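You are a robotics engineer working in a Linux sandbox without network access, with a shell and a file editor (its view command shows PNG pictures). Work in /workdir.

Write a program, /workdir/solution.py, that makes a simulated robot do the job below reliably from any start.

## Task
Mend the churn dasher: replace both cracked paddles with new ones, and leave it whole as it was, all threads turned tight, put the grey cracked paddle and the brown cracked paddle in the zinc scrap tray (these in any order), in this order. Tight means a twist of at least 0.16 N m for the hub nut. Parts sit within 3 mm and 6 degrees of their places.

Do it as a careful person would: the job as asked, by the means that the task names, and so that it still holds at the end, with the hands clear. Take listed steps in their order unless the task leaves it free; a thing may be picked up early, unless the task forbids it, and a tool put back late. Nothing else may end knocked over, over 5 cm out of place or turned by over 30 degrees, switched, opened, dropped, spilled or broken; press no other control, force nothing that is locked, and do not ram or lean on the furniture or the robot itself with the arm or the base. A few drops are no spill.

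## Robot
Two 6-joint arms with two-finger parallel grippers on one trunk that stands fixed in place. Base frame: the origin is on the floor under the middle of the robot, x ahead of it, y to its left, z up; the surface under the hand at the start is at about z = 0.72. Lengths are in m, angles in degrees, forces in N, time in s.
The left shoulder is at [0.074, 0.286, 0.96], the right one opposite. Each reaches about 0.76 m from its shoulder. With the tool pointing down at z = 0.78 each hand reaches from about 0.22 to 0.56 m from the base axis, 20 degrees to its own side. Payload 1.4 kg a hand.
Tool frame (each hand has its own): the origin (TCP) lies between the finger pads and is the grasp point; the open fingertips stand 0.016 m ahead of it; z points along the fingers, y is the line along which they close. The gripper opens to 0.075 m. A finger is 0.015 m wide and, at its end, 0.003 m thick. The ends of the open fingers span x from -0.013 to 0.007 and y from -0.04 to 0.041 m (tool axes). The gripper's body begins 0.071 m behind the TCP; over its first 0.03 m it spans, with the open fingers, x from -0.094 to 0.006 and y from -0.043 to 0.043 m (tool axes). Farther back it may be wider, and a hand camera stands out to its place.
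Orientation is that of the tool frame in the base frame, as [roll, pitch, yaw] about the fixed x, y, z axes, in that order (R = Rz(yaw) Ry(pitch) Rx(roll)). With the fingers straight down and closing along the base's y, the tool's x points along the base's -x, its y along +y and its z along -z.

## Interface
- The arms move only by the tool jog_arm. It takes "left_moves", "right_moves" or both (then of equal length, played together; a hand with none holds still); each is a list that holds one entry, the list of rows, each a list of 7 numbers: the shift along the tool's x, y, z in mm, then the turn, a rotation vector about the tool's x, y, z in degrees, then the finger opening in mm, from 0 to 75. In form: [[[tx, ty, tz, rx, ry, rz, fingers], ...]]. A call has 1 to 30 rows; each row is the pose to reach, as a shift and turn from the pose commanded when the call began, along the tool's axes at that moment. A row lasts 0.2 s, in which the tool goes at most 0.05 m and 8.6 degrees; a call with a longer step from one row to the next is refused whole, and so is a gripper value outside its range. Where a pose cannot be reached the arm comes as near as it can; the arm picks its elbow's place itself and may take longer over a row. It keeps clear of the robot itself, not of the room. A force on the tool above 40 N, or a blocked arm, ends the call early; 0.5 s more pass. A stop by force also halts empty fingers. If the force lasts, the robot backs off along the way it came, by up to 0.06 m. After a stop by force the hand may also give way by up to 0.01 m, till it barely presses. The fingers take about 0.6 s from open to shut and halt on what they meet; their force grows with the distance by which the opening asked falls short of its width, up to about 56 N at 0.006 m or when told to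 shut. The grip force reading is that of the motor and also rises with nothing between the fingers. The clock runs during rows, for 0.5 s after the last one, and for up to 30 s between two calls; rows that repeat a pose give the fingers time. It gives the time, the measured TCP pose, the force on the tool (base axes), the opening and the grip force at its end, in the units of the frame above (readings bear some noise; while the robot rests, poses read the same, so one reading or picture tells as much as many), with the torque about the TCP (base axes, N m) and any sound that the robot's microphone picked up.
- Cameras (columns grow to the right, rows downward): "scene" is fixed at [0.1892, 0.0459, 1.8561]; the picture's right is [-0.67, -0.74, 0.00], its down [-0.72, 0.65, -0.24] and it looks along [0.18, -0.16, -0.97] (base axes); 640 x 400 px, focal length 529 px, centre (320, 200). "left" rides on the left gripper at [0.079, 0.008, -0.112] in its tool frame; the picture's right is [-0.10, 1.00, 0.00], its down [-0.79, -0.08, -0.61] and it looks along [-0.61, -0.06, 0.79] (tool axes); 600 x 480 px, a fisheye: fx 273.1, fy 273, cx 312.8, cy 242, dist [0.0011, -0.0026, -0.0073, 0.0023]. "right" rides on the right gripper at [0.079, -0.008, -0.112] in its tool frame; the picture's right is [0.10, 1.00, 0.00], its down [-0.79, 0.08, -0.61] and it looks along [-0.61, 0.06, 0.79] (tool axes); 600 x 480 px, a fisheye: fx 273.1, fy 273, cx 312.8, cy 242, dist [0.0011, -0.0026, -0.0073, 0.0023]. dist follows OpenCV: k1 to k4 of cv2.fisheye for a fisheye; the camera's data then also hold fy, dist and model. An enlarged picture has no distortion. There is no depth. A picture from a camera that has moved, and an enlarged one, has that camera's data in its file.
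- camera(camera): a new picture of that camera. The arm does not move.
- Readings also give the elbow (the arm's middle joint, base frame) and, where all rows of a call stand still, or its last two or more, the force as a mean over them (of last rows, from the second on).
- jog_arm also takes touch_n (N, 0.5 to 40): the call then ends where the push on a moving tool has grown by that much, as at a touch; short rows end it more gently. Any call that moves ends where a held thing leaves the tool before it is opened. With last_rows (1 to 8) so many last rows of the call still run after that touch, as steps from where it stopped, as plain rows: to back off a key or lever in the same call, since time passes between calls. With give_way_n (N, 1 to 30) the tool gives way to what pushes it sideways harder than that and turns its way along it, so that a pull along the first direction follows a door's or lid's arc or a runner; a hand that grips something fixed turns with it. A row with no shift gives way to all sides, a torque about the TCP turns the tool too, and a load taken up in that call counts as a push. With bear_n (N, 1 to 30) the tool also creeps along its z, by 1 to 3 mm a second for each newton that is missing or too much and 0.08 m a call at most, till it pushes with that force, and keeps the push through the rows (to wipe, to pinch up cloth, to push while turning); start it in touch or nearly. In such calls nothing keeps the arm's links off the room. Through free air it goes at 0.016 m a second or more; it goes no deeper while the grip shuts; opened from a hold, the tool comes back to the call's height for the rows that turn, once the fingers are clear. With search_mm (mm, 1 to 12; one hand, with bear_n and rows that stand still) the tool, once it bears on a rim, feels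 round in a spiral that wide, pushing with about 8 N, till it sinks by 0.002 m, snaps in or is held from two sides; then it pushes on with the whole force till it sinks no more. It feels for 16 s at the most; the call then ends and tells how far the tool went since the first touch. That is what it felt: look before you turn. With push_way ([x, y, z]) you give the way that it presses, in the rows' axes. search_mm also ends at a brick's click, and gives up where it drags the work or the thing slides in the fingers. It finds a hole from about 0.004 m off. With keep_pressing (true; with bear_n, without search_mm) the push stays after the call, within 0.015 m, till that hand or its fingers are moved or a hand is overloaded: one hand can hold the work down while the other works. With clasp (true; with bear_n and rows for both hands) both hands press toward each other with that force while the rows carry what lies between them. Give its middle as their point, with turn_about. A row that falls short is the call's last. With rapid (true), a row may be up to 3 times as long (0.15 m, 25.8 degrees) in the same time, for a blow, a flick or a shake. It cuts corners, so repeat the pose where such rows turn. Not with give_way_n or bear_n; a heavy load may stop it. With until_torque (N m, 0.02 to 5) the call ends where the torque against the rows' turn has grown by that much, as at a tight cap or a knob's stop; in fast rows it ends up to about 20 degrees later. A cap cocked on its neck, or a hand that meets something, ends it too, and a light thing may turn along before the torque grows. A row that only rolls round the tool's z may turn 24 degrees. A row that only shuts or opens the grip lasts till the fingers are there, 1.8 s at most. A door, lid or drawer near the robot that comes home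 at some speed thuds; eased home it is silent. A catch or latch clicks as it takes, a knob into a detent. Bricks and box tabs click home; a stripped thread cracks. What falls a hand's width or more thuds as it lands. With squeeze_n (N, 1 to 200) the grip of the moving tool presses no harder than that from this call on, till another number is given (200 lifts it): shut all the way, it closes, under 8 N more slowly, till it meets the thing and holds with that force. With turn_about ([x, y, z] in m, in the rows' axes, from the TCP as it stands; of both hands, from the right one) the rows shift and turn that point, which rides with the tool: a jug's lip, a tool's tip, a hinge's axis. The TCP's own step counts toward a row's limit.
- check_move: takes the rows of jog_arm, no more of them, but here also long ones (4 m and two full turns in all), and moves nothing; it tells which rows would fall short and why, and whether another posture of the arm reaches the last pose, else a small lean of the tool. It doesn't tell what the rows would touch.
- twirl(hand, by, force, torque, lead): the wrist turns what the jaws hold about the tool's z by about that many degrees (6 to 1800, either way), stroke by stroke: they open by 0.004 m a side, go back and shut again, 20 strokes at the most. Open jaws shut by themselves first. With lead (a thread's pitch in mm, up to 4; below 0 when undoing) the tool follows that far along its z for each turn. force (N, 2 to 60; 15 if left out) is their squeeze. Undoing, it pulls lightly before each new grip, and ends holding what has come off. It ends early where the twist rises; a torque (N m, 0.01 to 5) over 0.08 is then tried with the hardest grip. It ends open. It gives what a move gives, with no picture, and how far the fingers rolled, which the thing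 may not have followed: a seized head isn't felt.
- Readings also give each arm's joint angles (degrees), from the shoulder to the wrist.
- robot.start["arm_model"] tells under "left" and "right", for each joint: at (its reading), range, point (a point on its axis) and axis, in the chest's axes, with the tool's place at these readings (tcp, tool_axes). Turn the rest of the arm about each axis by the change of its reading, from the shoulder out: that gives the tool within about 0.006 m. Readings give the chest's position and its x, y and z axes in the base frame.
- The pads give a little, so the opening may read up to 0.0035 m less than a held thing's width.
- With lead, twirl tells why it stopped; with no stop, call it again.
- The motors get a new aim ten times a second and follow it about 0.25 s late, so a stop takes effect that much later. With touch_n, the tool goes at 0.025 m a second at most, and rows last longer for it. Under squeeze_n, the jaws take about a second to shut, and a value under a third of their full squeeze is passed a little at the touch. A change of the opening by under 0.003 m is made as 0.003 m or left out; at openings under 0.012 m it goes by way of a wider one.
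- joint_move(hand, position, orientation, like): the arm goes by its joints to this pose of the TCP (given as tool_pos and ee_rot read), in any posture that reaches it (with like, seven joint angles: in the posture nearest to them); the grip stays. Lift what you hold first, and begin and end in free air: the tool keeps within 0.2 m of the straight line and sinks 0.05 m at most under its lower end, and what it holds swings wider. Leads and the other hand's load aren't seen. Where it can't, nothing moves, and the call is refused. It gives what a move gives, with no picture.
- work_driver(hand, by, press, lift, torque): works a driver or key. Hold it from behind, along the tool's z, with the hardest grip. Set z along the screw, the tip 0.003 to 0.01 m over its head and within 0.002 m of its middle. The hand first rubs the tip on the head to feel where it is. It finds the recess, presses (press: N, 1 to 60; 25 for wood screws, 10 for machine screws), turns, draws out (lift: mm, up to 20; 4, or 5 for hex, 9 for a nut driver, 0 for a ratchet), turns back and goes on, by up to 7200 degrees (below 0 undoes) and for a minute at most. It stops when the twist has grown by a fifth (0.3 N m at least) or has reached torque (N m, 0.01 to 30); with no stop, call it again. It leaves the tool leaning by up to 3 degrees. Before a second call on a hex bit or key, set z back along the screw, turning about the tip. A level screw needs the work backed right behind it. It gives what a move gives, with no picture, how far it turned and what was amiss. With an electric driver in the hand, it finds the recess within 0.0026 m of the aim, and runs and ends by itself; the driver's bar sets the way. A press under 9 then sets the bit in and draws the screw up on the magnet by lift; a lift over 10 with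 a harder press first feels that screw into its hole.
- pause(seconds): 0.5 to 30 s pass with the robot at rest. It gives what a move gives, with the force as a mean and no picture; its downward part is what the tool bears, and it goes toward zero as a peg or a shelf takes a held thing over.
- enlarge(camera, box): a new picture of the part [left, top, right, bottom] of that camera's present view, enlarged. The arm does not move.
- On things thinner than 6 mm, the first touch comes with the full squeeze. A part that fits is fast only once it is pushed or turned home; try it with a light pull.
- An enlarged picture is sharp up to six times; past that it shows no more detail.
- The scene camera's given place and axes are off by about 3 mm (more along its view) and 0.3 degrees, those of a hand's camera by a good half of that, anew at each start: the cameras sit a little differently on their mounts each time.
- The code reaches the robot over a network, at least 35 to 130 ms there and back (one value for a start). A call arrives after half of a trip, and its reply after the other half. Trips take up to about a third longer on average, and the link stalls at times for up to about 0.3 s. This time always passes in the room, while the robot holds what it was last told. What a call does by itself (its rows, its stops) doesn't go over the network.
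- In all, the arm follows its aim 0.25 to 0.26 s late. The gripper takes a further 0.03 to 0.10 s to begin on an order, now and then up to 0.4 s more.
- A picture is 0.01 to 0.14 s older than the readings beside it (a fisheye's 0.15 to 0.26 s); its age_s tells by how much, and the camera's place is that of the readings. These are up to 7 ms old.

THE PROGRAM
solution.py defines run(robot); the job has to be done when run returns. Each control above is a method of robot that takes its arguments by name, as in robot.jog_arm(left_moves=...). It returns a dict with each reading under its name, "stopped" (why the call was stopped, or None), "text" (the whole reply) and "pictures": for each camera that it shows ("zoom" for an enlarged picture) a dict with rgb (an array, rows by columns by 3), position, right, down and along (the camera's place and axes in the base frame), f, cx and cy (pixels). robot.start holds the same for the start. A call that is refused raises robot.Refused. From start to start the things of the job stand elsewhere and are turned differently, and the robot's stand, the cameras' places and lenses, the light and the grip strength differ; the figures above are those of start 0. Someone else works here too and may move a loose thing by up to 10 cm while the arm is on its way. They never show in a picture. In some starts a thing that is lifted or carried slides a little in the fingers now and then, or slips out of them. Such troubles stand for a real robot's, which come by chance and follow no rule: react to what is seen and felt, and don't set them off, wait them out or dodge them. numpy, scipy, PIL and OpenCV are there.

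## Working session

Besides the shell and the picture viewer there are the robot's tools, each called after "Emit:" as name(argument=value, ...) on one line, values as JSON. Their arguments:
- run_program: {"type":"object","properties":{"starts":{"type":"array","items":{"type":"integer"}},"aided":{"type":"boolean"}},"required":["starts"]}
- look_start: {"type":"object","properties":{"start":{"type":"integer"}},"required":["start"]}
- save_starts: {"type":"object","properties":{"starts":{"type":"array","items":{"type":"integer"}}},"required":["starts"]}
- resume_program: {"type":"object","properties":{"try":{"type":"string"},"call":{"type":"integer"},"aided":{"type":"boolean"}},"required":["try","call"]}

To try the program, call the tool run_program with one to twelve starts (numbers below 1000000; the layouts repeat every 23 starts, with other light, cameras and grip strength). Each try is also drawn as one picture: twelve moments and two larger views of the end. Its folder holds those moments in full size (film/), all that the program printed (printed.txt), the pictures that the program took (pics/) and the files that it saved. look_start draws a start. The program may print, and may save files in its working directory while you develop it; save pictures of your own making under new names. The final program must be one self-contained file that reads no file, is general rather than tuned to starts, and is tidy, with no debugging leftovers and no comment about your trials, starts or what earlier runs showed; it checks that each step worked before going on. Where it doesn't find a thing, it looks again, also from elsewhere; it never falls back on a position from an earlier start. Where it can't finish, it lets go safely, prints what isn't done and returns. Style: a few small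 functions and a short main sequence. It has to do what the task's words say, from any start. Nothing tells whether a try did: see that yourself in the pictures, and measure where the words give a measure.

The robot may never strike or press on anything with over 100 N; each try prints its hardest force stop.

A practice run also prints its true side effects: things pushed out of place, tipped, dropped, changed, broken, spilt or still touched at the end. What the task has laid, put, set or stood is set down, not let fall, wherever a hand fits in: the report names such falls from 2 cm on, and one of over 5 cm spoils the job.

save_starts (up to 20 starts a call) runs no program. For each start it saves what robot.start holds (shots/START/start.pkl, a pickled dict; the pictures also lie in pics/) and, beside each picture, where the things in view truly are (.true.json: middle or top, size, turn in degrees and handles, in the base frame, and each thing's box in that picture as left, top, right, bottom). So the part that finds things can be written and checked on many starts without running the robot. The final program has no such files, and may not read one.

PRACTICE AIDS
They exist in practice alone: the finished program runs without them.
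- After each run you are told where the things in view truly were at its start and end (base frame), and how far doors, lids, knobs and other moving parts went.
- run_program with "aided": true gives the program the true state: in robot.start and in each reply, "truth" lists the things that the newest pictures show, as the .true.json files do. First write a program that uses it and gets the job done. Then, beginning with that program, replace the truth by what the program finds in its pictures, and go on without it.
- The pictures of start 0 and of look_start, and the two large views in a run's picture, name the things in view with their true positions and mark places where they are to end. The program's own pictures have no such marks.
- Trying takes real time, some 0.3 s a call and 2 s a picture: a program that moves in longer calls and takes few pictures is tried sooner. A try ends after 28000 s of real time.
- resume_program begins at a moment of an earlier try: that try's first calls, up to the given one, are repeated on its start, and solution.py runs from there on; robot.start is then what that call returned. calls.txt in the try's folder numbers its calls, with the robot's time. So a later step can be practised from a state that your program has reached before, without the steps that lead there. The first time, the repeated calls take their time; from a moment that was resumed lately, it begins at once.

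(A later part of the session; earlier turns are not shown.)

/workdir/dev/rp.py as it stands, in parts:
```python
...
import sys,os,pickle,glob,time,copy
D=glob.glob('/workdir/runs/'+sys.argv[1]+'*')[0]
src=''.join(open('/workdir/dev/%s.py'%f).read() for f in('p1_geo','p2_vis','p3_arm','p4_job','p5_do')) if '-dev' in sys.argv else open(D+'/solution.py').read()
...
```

Emit:
run_program(starts=[0,2,3,5,7,11,13,14,16,17,20,22], aided=true)

```text
start 0: the program ran to its end; ended at 654 s after 378 calls; force stops 0; side effects: none; picture: runs/013_start0/film.png
truly, at the start (base frame, m): paddle middle [0.385, 0.294, 0.777], turned -17.0 degrees; paddle middle [0.537, -0.262, 0.809], turned -45.0 degrees; paddle middle [0.537, -0.198, 0.809], turned 45.0 degrees; paddle middle [0.367, 0.237, 0.777], turned -17.0 degrees; hub nut middle [0.505, -0.23, 0.866], turned -90.0 degrees; cracked paddle middle [0.473, -0.262, 0.809], turned -135.0 degrees; cracked paddle middle [0.473, -0.198, 0.809], turned 135.0 degrees; scrap tray top [0.575, -0.013, 0.724], turned 56.0 degrees; paddle rest middle [0.376, 0.265, 0.737], turned -107.0 degrees; zinc scrap tray middle [0.575, -0.013, 0.735], turned 56.0 degrees; dasher hub middle [0.505, -0.23, 0.795], turned -90.0 degrees
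truly, at the end (base frame, m): paddle middle [0.473, -0.198, 0.809], turned 135.0 degrees; paddle middle [0.537, -0.262, 0.809], turned -45.0 degrees; paddle middle [0.537, -0.198, 0.809], turned 45.0 degrees; paddle middle [0.474, -0.262, 0.809], turned -133.0 degrees; hub nut middle [0.505, -0.23, 0.865], turned 106.0 degrees; cracked paddle middle [0.55, -0.044, 0.742], turned -123.0 degrees; cracked paddle middle [0.544, -0.038, 0.73], turned -124.0 degrees; scrap tray top [0.575, -0.013, 0.724], turned 56.0 degrees; paddle rest middle [0.376, 0.266, 0.737], turned -107.0 degrees; dasher hub middle [0.505, -0.23, 0.795], turned -90.0 degrees
! 61 152 a part slipped out of the right hand
! 226 391 the hub nut does not go in
! 237 410 the hub nut does not go in
The dasher is mended and the cracked paddles lie in the tray.
calls 379 t 653.8

start 2: the program ran to its end; ended at 687 s after 405 calls; force stops 0; side effects: none; picture: runs/013_start2/film.png
truly, at the start (base frame, m): paddle middle [0.487, 0.169, 0.777], turned 13.0 degrees; paddle middle [0.537, -0.362, 0.809], turned -45.0 degrees; paddle middle [0.537, -0.298, 0.809], turned 45.0 degrees; paddle middle [0.5, 0.111, 0.777], turned 13.0 degrees; hub nut middle [0.505, -0.33, 0.866], turned -90.0 degrees; cracked paddle middle [0.473, -0.362, 0.809], turned -135.0 degrees; cracked paddle middle [0.473, -0.298, 0.809], turned 135.0 degrees; scrap tray top [0.486, -0.121, 0.724], turned -113.0 degrees; dasher hub middle [0.505, -0.33, 0.795], turned -90.0 degrees; paddle rest middle [0.493, 0.14, 0.737], turned -77.0 degrees; zinc scrap tray middle [0.486, -0.121, 0.735], turned -113.0 degrees
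truly, at the end (base frame, m): paddle middle [0.474, -0.298, 0.809], turned 135.0 degrees; paddle middle [0.537, -0.362, 0.809], turned -44.0 degrees; paddle middle [0.537, -0.298, 0.809], turned 46.0 degrees; paddle middle [0.473, -0.362, 0.809], turned -135.0 degrees; hub nut middle [0.505, -0.33, 0.866], turned -82.0 degrees; cracked paddle middle [0.453, -0.163, 0.73], turned 68.0 degrees; cracked paddle middle [0.504, -0.089, 0.73], turned 67.0 degrees; scrap tray top [0.485, -0.122, 0.724], turned -113.0 degrees; dasher hub middle [0.505, -0.33, 0.795], turned -90.0 degrees; green t-shirt middle [0.461, 0.775, 0.722], its own corners (two of the hem, then the upper outer ends) [[0.23, 0.942, 0.722], [0.23, 0.609, 0.722], [0.576, 0.523, 0.723], [0.576, 1.027, 0.723]], the middle of its top edge [0.664, 0.775, 0.722], 100% lying open
! 377 637 the fingers missed the grey paddle
! 380 640 the grey paddle is not where it was
The dasher is mended and the cracked paddles lie in the tray.
calls 406 t 686.8

start 3: the program ran to its end; ended at 558 s after 313 calls; force stops 0; side effects: none; picture: runs/013_start3/film.png
truly, at the start (base frame, m): paddle middle [0.539, 0.236, 0.777], turned -23.0 degrees; paddle middle [0.487, -0.262, 0.809], turned -45.0 degrees; paddle middle [0.487, -0.198, 0.809], turned 45.0 degrees; paddle middle [0.516, 0.18, 0.777], turned -23.0 degrees; hub nut middle [0.455, -0.23, 0.866], turned -90.0 degrees; cracked paddle middle [0.423, -0.262, 0.809], turned -135.0 degrees; cracked paddle middle [0.423, -0.198, 0.809], turned 135.0 degrees; scrap tray top [0.315, -0.016, 0.724], turned -143.0 degrees; paddle rest middle [0.527, 0.208, 0.737], turned -113.0 degrees; dasher hub middle [0.455, -0.23, 0.795],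 turned -90.0 degrees
truly, at the end (base frame, m): paddle middle [0.423, -0.198, 0.809], turned 135.0 degrees; paddle middle [0.487, -0.262, 0.809], turned -45.0 degrees; paddle middle [0.487, -0.198, 0.809], turned 45.0 degrees; paddle middle [0.422, -0.262, 0.809], turned -135.0 degrees; hub nut middle [0.455, -0.23, 0.866], turned 37.0 degrees; cracked paddle middle [0.581, -0.383, 0.765], turned 150.0 degrees; cracked paddle middle [0.358, -0.313, 0.726], turned 145.0 degrees; scrap tray top [0.315, -0.016, 0.724], turned -143.0 degrees; dasher hub middle [0.455, -0.23, 0.795], turned -90.0 degrees; zinc scrap tray middle [0.315, -0.016, 0.735], turned -143.0 degrees
! 295 523 the fingers missed the brown paddle
! 298 526 the brown paddle is not where it was
! 314 552 no hand can move the brown paddle to its place
! 314 552 no hand can move the brown paddle to its place
! 314 552 no hand can move the brown paddle to its place
! 314 552 no hand can move the brown paddle to its place
! 314 552 no hand can move the brown paddle to its place
! 314 552 no hand can move the brown paddle to its place
! 314 552 no hand can move the brown paddle to its place
! 314 552 no hand can move the brown paddle to its place
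! 314 552 no hand can move the brown paddle to its place
! 314 552 no hand can move the brown paddle to its place
! 314 552 no hand can move the brown paddle to its place
Stopped, as no hand can move the brown paddle to its place. Not done: put the brown paddle in the tray; put the grey paddle in the tray
aborted
calls 314 t 551.7

start 5: the program ran to its end; ended at 578 s after 328 calls; force stops 0; side effects: none; picture: runs/013_start5/film.png
truly, at the start (base frame, m): paddle middle [0.518, 0.263, 0.777], turned 14.0 degrees; paddle middle [0.537, -0.262, 0.809], turned -45.0 degrees; paddle middle [0.537, -0.198, 0.809], turned 45.0 degrees; paddle middle [0.532, 0.205, 0.777], turned 14.0 degrees; hub nut middle [0.505, -0.23, 0.866], turned -90.0 degrees; cracked paddle middle [0.473, -0.262, 0.809], turned -135.0 degrees; cracked paddle middle [0.473, -0.198, 0.809], turned 135.0 degrees; scrap tray top [0.521, -0.026, 0.724], turned -14.0 degrees; paddle rest middle [0.525, 0.234, 0.737], turned -76.0 degrees
truly, at the end (base frame, m): paddle middle [0.473, -0.198, 0.809], turned 135.0 degrees; paddle middle [0.537, -0.262, 0.809], turned -45.0 degrees; paddle middle [0.537, -0.198, 0.809], turned 45.0 degrees; paddle middle [0.473, -0.261, 0.809], turned -135.0 degrees; hub nut middle [0.505, -0.23, 0.866], turned 98.0 degrees; cracked paddle middle [0.523, -0.023, 0.742], turned -43.0 degrees; cracked paddle middle [0.483, -0.027, 0.73], turned -104.0 degrees; scrap tray top [0.522, -0.026, 0.724], turned -14.0 degrees; dasher hub middle [0.505, -0.23, 0.795], turned -90.0 degrees
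The dasher is mended and the cracked paddles lie in the tray.
calls 329 t 577.5

start 7: the program ran to its end; ended at 635 s after 366 calls; force stops 0; side effects: none; picture: runs/013_start7/film.png
truly, at the start (base frame, m): paddle middle [0.375, 0.293, 0.777], turned 18.0 degrees; paddle middle [0.537, -0.262, 0.809], turned -45.0 degrees; paddle middle [0.537, -0.198, 0.809], turned 45.0 degrees; paddle middle [0.393, 0.236, 0.777], turned 18.0 degrees; hub nut middle [0.505, -0.23, 0.866], turned -90.0 degrees; cracked paddle middle [0.473, -0.262, 0.809], turned -135.0 degrees; cracked paddle middle [0.473, -0.198, 0.809], turned 135.0 degrees; scrap tray top [0.572, 0.014, 0.724], turned -42.0 degrees; paddle rest middle [0.384, 0.264, 0.737], turned -72.0 degrees; zinc scrap tray middle [0.572, 0.014, 0.735], turned -42.0 degrees
truly, at the end (base frame, m): paddle middle [0.474, -0.198, 0.809], turned 135.0 degrees; paddle middle [0.537, -0.198, 0.809], turned 45.0 degrees; paddle middle [0.473, -0.261, 0.809], turned -135.0 degrees; hub nut middle [0.505, -0.23, 0.865], turned 71.0 degrees; cracked paddle middle [0.364, -0.382, 0.765], turned 150.0 degrees; cracked paddle middle [0.362, -0.256, 0.726], turned -150.0 degrees; scrap tray top [0.572, 0.014, 0.724], turned -42.0 degrees; dasher hub middle [0.505, -0.23, 0.795], turned -90.0 degrees; zinc scrap tray middle [0.572, 0.014, 0.735], turned -42.0 degrees; paddle rest middle [0.384, 0.263, 0.737], turned -72.0 degrees
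! 246 396 the hub nut is not where it was
! 342 570 the fingers missed the brown paddle
! 345 573 the brown paddle is not where it was
! 359 606 the brown paddle is not where it was
! 367 627 no hand can move the brown paddle to its place
! 367 627 no hand can move the brown paddle to its place
! 367 627 no hand can move the brown paddle to its place
! 367 627 no hand can move the brown paddle to its place
! 367 627 no hand can move the brown paddle to its place
! 367 627 no hand can move the brown paddle to its place
! 367 627 no hand can move the brown paddle to its place
! 367 627 no hand can move the brown paddle to its place
! 367 627 no hand can move the brown paddle to its place
! 367 627 no hand can move the brown paddle to its place
Stopped, as no hand can move the brown paddle to its place. Not done: put the brown paddle in the tray; put the grey paddle in the tray
aborted
calls 367 t 627.2

start 11: the program ran to its end; ended at 652 s after 350 calls; force stops 0; side effects: none; picture: runs/013_start11/film.png
truly, at the start (base frame, m): paddle middle [0.52, 0.263, 0.777], turned 31.0 degrees; paddle middle [0.587, -0.312, 0.809], turned -45.0 degrees; paddle middle [0.587, -0.248, 0.809], turned 45.0 degrees; paddle middle [0.552, 0.212, 0.777], turned 31.0 degrees; hub nut middle [0.555, -0.28, 0.866], turned -90.0 degrees; cracked paddle middle [0.523, -0.312, 0.809], turned -135.0 degrees; cracked paddle middle [0.523, -0.248, 0.809], turned 135.0 degrees; scrap tray top [0.463, -0.068, 0.724], turned 152.0 degrees; paddle rest middle [0.536, 0.237, 0.737], turned -59.0 degrees
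truly, at the end (base frame, m): paddle middle [0.524, -0.247, 0.809], turned 132.0 degrees; paddle middle [0.586, -0.312, 0.809], turned -45.0 degrees; paddle middle [0.587, -0.248, 0.809], turned 45.0 degrees; paddle middle [0.523, -0.311, 0.809], turned -135.0 degrees; hub nut middle [0.555, -0.28, 0.866], turned 75.0 degrees; cracked paddle middle [0.369, -0.416, 0.765], turned 149.0 degrees; cracked paddle middle [0.584, -0.477, 0.726], turned -117.0 degrees; scrap tray top [0.463, -0.068, 0.724], turned 152.0 degrees; dasher hub middle [0.555, -0.28, 0.795], turned -90.0 degrees; zinc scrap tray middle [0.463, -0.068, 0.735], turned 152.0 degrees
! 128 254 a part slipped out of the right hand
! 229 418 the new paddle does not go in
! 249 447 the hub nut is not where it was
! 351 652 no hand can move the brown paddle to its place
! 351 652 no hand can move the brown paddle to its place
! 351 652 no hand can move the brown paddle to its place
! 351 652 no hand can move the brown paddle to its place
! 351 652 no hand can move the brown paddle to its place
! 351 652 no hand can move the brown paddle to its place
! 351 652 no hand can move the brown paddle to its place
! 351 652 no hand can move the brown paddle to its place
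! 351 652 no hand can move the brown paddle to its place
! 351 652 no hand can move the brown paddle to its place
! 351 652 no hand can move the brown paddle to its place
! 351 652 no hand can move the brown paddle to its place
! 351 652 no hand can move the brown paddle to its place
Stopped, as no hand can move the brown paddle to its place. Not done: put the brown paddle in the tray; put the grey paddle in the tray
aborted
calls 351 t 651.8

start 13: the program ran to its end; ended at 691 s after 414 calls; force stops 0; side effects: none; picture: runs/013_start13/film.png
truly, at the start (base frame, m): paddle middle [0.387, 0.255, 0.777], turned -8.0 degrees; paddle middle [0.537, -0.162, 0.809], turned -45.0 degrees; paddle middle [0.537, -0.098, 0.809], turned 45.0 degrees; paddle middle [0.378, 0.196, 0.777], turned -8.0 degrees; hub nut middle [0.505, -0.13, 0.866], turned -90.0 degrees; cracked paddle middle [0.473, -0.162, 0.809], turned -135.0 degrees; cracked paddle middle [0.473, -0.098, 0.809], turned 135.0 degrees; scrap tray top [0.636, 0.095, 0.724], turned 179.0 degrees; paddle rest middle [0.382, 0.226, 0.737], turned -98.0 degrees; dasher hub middle [0.505, -0.13, 0.795], turned -90.0 degrees; zinc scrap tray middle [0.636, 0.095, 0.735], turned 179.0 degrees
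truly, at the end (base frame, m): paddle middle [0.473, -0.098, 0.809], turned 136.0 degrees; paddle middle [0.537, -0.162, 0.809], turned -44.0 degrees; paddle middle [0.537, -0.098, 0.809], turned 46.0 degrees; paddle middle [0.473, -0.162, 0.809], turned -135.0 degrees; hub nut middle [0.505, -0.13, 0.866], turned 66.0 degrees; cracked paddle middle [0.637, 0.109, 0.74], turned 89.0 degrees; cracked paddle middle [0.624, 0.1, 0.73], turned 89.0 degrees; scrap tray top [0.636, 0.095, 0.724], turned 179.0 degrees; paddle rest middle [0.382, 0.225, 0.737], turned -98.0 degrees
! 86 174 a part slipped out of the right hand
The dasher is mended and the cracked paddles lie in the tray.
calls 415 t 690.9

start 14: the program ran to its end; ended at 656 s after 395 calls; force stops 0; side effects: none; picture: runs/013_start14/film.png
truly, at the start (base frame, m): paddle middle [0.593, 0.275, 0.777], turned 23.0 degrees; paddle middle [0.537, -0.212, 0.809], turned -45.0 degrees; paddle middle [0.537, -0.148, 0.809], turned 45.0 degrees; paddle middle [0.617, 0.22, 0.777], turned 23.0 degrees; hub nut middle [0.505, -0.18, 0.866], turned -90.0 degrees; cracked paddle middle [0.473, -0.212, 0.809], turned -135.0 degrees; cracked paddle middle [0.473, -0.148, 0.809], turned 135.0 degrees; scrap tray top [0.482, 0.058, 0.724], turned 4.0 degrees
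truly, at the end (base frame, m): paddle middle [0.473, -0.148, 0.809], turned 135.0 degrees; paddle middle [0.537, -0.212, 0.809], turned -45.0 degrees; paddle middle [0.537, -0.148, 0.809], turned 45.0 degrees; paddle middle [0.473, -0.211, 0.809], turned -135.0 degrees; hub nut middle [0.505, -0.18, 0.866], turned 152.0 degrees; cracked paddle middle [0.51, -0.305, 0.726], turned 146.0 degrees; cracked paddle middle [0.456, 0.042, 0.73], turned 94.0 degrees; scrap tray top [0.482, 0.058, 0.724], turned 4.0 degrees; dasher hub middle [0.505, -0.18, 0.795], turned -90.0 degrees
! 360 593 the fingers missed the brown paddle
! 363 595 the brown paddle is not where it was
! 392 645 the grey paddle is not where it was
! 396 649 no hand can move the grey paddle to its place
! 396 649 no hand can move the grey paddle to its place
! 396 649 no hand can move the grey paddle to its place
! 396 649 no hand can move the grey paddle to its place
! 396 649 no hand can move the grey paddle to its place
! 396 649 no hand can move the grey paddle to its place
! 396 649 no hand can move the grey paddle to its place
! 396 649 no hand can move the grey paddle to its place
! 396 649 no hand can move the grey paddle to its place
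! 396 649 no hand can move the grey paddle to its place
! 396 649 no hand can move the grey paddle to its place
! 396 649 no hand can move the grey paddle to its place
Stopped, as no hand can move the grey paddle to its place. Not done: put the grey paddle in the tray
aborted
calls 396 t 648.8

start 16: the program ran to its end; ended at 705 s after 418 calls; force stops 0; side effects: none; picture: runs/013_start16/film.png
truly, at the start (base frame, m): paddle middle [0.371, 0.248, 0.777], turned -30.0 degrees; paddle middle [0.487, -0.312, 0.809], turned -45.0 degrees; paddle middle [0.487, -0.248, 0.809], turned 45.0 degrees; paddle middle [0.341, 0.196, 0.777], turned -30.0 degrees; hub nut middle [0.455, -0.28, 0.866], turned -90.0 degrees; cracked paddle middle [0.423, -0.312, 0.809], turned -135.0 degrees; cracked paddle middle [0.423, -0.248, 0.809], turned 135.0 degrees; scrap tray top [0.352, -0.076, 0.724], turned -20.0 degrees; zinc scrap tray middle [0.352, -0.076, 0.735], turned -20.0 degrees; dasher hub middle [0.455, -0.28, 0.795], turned -90.0 degrees; paddle rest middle [0.356, 0.222, 0.737], turned -120.0 degrees
truly, at the end (base frame, m): paddle middle [0.424, -0.248, 0.809], turned 135.0 degrees; paddle middle [0.486, -0.312, 0.809], turned -45.0 degrees; paddle middle [0.487, -0.249, 0.809], turned 45.0 degrees; paddle middle [0.423, -0.311, 0.809], turned -135.0 degrees; hub nut middle [0.455, -0.28, 0.865], turned -143.0 degrees; cracked paddle middle [0.388, -0.087, 0.735], turned -108.0 degrees; cracked paddle middle [0.326, -0.061, 0.73], turned -19.0 degrees; scrap tray top [0.371, -0.063, 0.724], turned -20.0 degrees; dasher hub middle [0.455, -0.28, 0.795], turned -90.0 degrees; paddle rest middle [0.356, 0.222, 0.737],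 turned -120.0 degrees
! 229 403 the hub nut does not go in
! 240 422 the hub nut does not go in
! 394 660 the brown paddle is not where it was
The dasher is mended and the cracked paddles lie in the tray.
calls 419 t 705.4

start 17: the program ran to its end; ended at 702 s after 427 calls; force stops 0; side effects: none; picture: runs/013_start17/film.png
truly, at the start (base frame, m): paddle middle [0.557, 0.184, 0.777], turned -19.0 degrees; paddle middle [0.587, -0.362, 0.809], turned -45.0 degrees; paddle middle [0.587, -0.298, 0.809], turned 45.0 degrees; paddle middle [0.537, 0.128, 0.777], turned -19.0 degrees; hub nut middle [0.555, -0.33, 0.866], turned -90.0 degrees; cracked paddle middle [0.523, -0.362, 0.809], turned -135.0 degrees; cracked paddle middle [0.523, -0.298, 0.809], turned 135.0 degrees; scrap tray top [0.484, -0.095, 0.724], turned -160.0 degrees; paddle rest middle [0.547, 0.156, 0.737], turned -109.0 degrees
truly, at the end (base frame, m): paddle middle [0.524, -0.298, 0.809], turned 135.0 degrees; paddle middle [0.586, -0.362, 0.809], turned -44.0 degrees; paddle middle [0.587, -0.298, 0.809], turned 46.0 degrees; paddle middle [0.523, -0.362, 0.809], turned -135.0 degrees; hub nut middle [0.555, -0.33, 0.865], turned -110.0 degrees; cracked paddle middle [0.372, -0.453, 0.765], turned 149.0 degrees; cracked paddle middle [0.377, 0.138, 0.765], turned 180.0 degrees; scrap tray top [0.484, -0.095, 0.724], turned -160.0 degrees; dasher hub middle [0.555, -0.33, 0.795], turned -90.0 degrees; zinc scrap tray middle [0.484, -0.095, 0.735], turned -160.0 degrees
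aborted
calls 428 t 701.6

start 20: the program ran to its end; ended at 683 s after 392 calls; force stops 0; side effects: none; picture: runs/013_start20/film.png
truly, at the start (base frame, m): paddle middle [0.475, 0.321, 0.777], turned -13.0 degrees; paddle middle [0.537, -0.162, 0.809], turned -45.0 degrees; paddle middle [0.537, -0.098, 0.809], turned 45.0 degrees; paddle middle [0.461, 0.262, 0.777], turned -13.0 degrees; hub nut middle [0.505, -0.13, 0.866], turned -90.0 degrees; cracked paddle middle [0.473, -0.162, 0.809], turned -135.0 degrees; cracked paddle middle [0.473, -0.098, 0.809], turned 135.0 degrees; scrap tray top [0.501, 0.078, 0.724], turned 36.0 degrees; zinc scrap tray middle [0.501, 0.078, 0.735], turned 36.0 degrees; paddle rest middle [0.468, 0.291, 0.737], turned -103.0 degrees; dasher hub middle [0.505, -0.13, 0.795], turned -90.0 degrees
truly, at the end (base frame, m): paddle middle [0.473, -0.098, 0.809], turned 136.0 degrees; paddle middle [0.536, -0.162, 0.809], turned -45.0 degrees; paddle middle [0.537, -0.099, 0.809], turned 45.0 degrees; paddle middle [0.473, -0.162, 0.809], turned -135.0 degrees; hub nut middle [0.505, -0.13, 0.865], turned 149.0 degrees; cracked paddle middle [0.487, 0.046, 0.742], turned -53.0 degrees; cracked paddle middle [0.484, 0.057, 0.73], turned 125.0 degrees; scrap tray top [0.501, 0.079, 0.724], turned 36.0 degrees; paddle rest middle [0.467, 0.29, 0.737], turned -103.0 degrees
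! 336 584 the fingers missed the brown paddle
! 339 586 the brown paddle is not where it was
! 368 635 the grey paddle is not where it was
The dasher is mended and the cracked paddles lie in the tray.
calls 393 t 683.1

start 22: the program ran to its end; ended at 373 s after 156 calls; force stops 0; side effects: dasher cracked is still touched; picture: runs/013_start22/film.png
truly, at the start (base frame, m): paddle middle [0.532, 0.409, 0.777], turned 19.0 degrees; paddle middle [0.537, -0.162, 0.809], turned -45.0 degrees; paddle middle [0.537, -0.098, 0.809], turned 45.0 degrees; paddle middle [0.552, 0.352, 0.777], turned 19.0 degrees; hub nut middle [0.505, -0.13, 0.866], turned -90.0 degrees; cracked paddle middle [0.473, -0.162, 0.809], turned -135.0 degrees; cracked paddle middle [0.473, -0.098, 0.809], turned 135.0 degrees; scrap tray top [0.47, 0.082, 0.724], turned 14.0 degrees; zinc scrap tray middle [0.47, 0.082, 0.735], turned 14.0 degrees; paddle rest middle [0.542, 0.38, 0.737], turned -71.0 degrees; dasher hub middle [0.505, -0.13, 0.795], turned -90.0 degrees
truly, at the end (base frame, m): paddle middle [0.532, 0.409, 0.777], turned 19.0 degrees; paddle middle [0.537, -0.162, 0.809], turned -45.0 degrees; paddle middle [0.537, -0.098, 0.809], turned 45.0 degrees; paddle middle [0.552, 0.352, 0.777], turned 19.0 degrees; hub nut middle [0.516, -0.319, 0.732], turned 133.0 degrees; cracked paddle middle [0.373, -0.317, 0.765], turned -151.0 degrees; cracked paddle middle [0.472, -0.1, 0.809], turned 139.0 degrees; scrap tray top [0.47, 0.082, 0.724], turned 14.0 degrees; dasher hub middle [0.505, -0.13, 0.795], turned -90.0 degrees; zinc scrap tray middle [0.47, 0.082, 0.735], turned 14.0 degrees
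! 110 230 the dasher is not where it was
! 116 248 the dasher is not where it was
! 122 268 the dasher is not where it was
! 128 287 the dasher is not where it was
! 134 306 the dasher is not where it was
! 140 324 the dasher is not where it was
! 147 342 the brown paddle has been moved
! 151 356 the dasher is not where it was
! 157 372 the dasher is not where it was
aborted
calls 157 t 372.5
```

```bash
cd /workdir/dev; cat > rpall.sh <<'EOF'
#!/bin/sh
cd /workdir/runs; ls -d $1_start* | sed 's/$/\//' | OMP_NUM_THREADS=1 xargs -P2 -I{} python3 /workdir/dev/rp.py {} $2 > /dev/null
EOF
sed -i "s#D=glob.glob('/workdir/runs/'+sys.argv\[1\]+'\*')\[0\]#D='/workdir/runs/'+sys.argv[1].rstrip('/')#" rp.py; time sh rpall.sh 013; tail -qn1 /workdir/runs/013*/log.txt | cut -c1-150
```

```text
Still running in the background as job /tmp/bash_jobs.1000/78a791f1986e (pid 4525).
```

View /workdir/runs/013_start5/film.png

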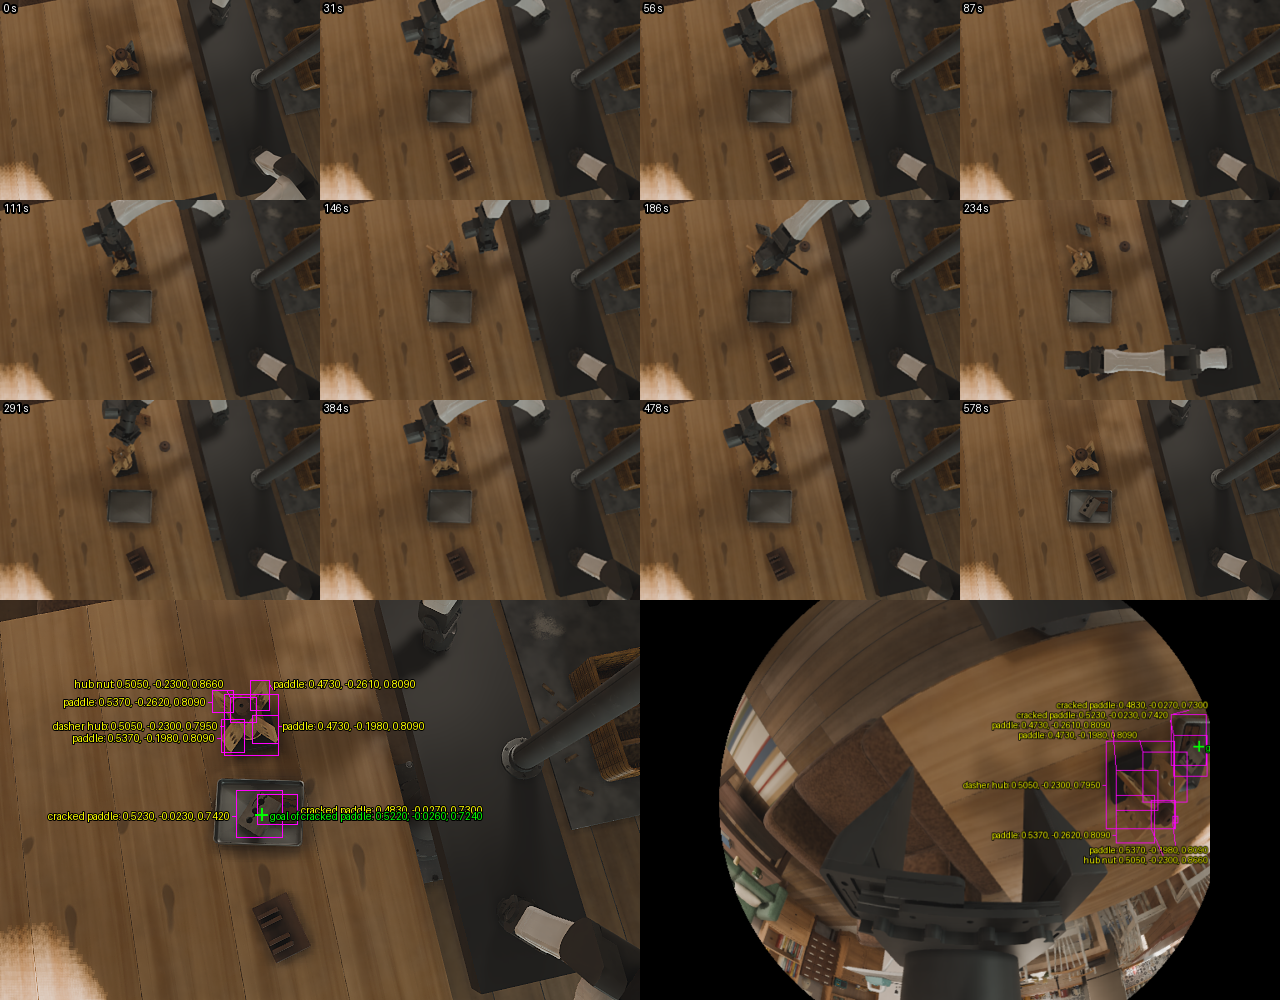

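```bash
ls /workdir /workdir/dev /workdir/runs; cat /tmp/bash_jobs.1000/78a791f1986e/rc; wc -l /workdir/dev/p*.py
```

```text
/workdir:
__pycache__
dev
pics
runs
shots
solution.py
start0
v

/workdir/dev:
ba.py
build.sh
cal.pkl
ck.py
dbg.py
dev.txt
e1.py
e2.py
e3.py
e4.py
e5.py
e6.py
e7.py
embed.py
items.pkl
items2.pkl
kin.py
ld.py
lib0.py
mock.py
mont.py
o1.txt
o2.txt
old
p1_geo.py
p2_vis.py
p3_arm.py
p4_job.py
p5_do.py
rec.py
rp.py
rpall.sh
sub.py
t1.py
t10.py
t11.py
t12.py
t13.py
t14.py
t15.py
t16.py
t17.py
t18.py
t19.py
t2.py
t20.py
t21.py
t22.py
t23.py
t24.py
t25.py
t26.py
t3.py
t4.py
t5.py
t6.py
t7.py
t8.py
t9.py
vis0.py
x0.py
x1.py

/workdir/runs:
003_start13
003_start18
004_start3
005_start3
006_start3
007_start3
008_start1
008_start11
008_start13
008_start19
008_start21
008_start6
009_start11
009_start3
010_start3
011_start11
011_start3
012_start11
012_start19
012_start3
012_start6
013_start0
013_start11
013_start13
013_start14
013_start16
013_start17
013_start2
013_start20
013_start22
013_start3
013_start5
013_start7
  251 /workdir/dev/p1_geo.py
  166 /workdir/dev/p2_vis.py
  225 /workdir/dev/p3_arm.py
  203 /workdir/dev/p4_job.py
  397 /workdir/dev/p5_do.py
 1242 totalcat: /tmp/bash_jobs.1000/78a791f1986e/rc: No such file or directory
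```

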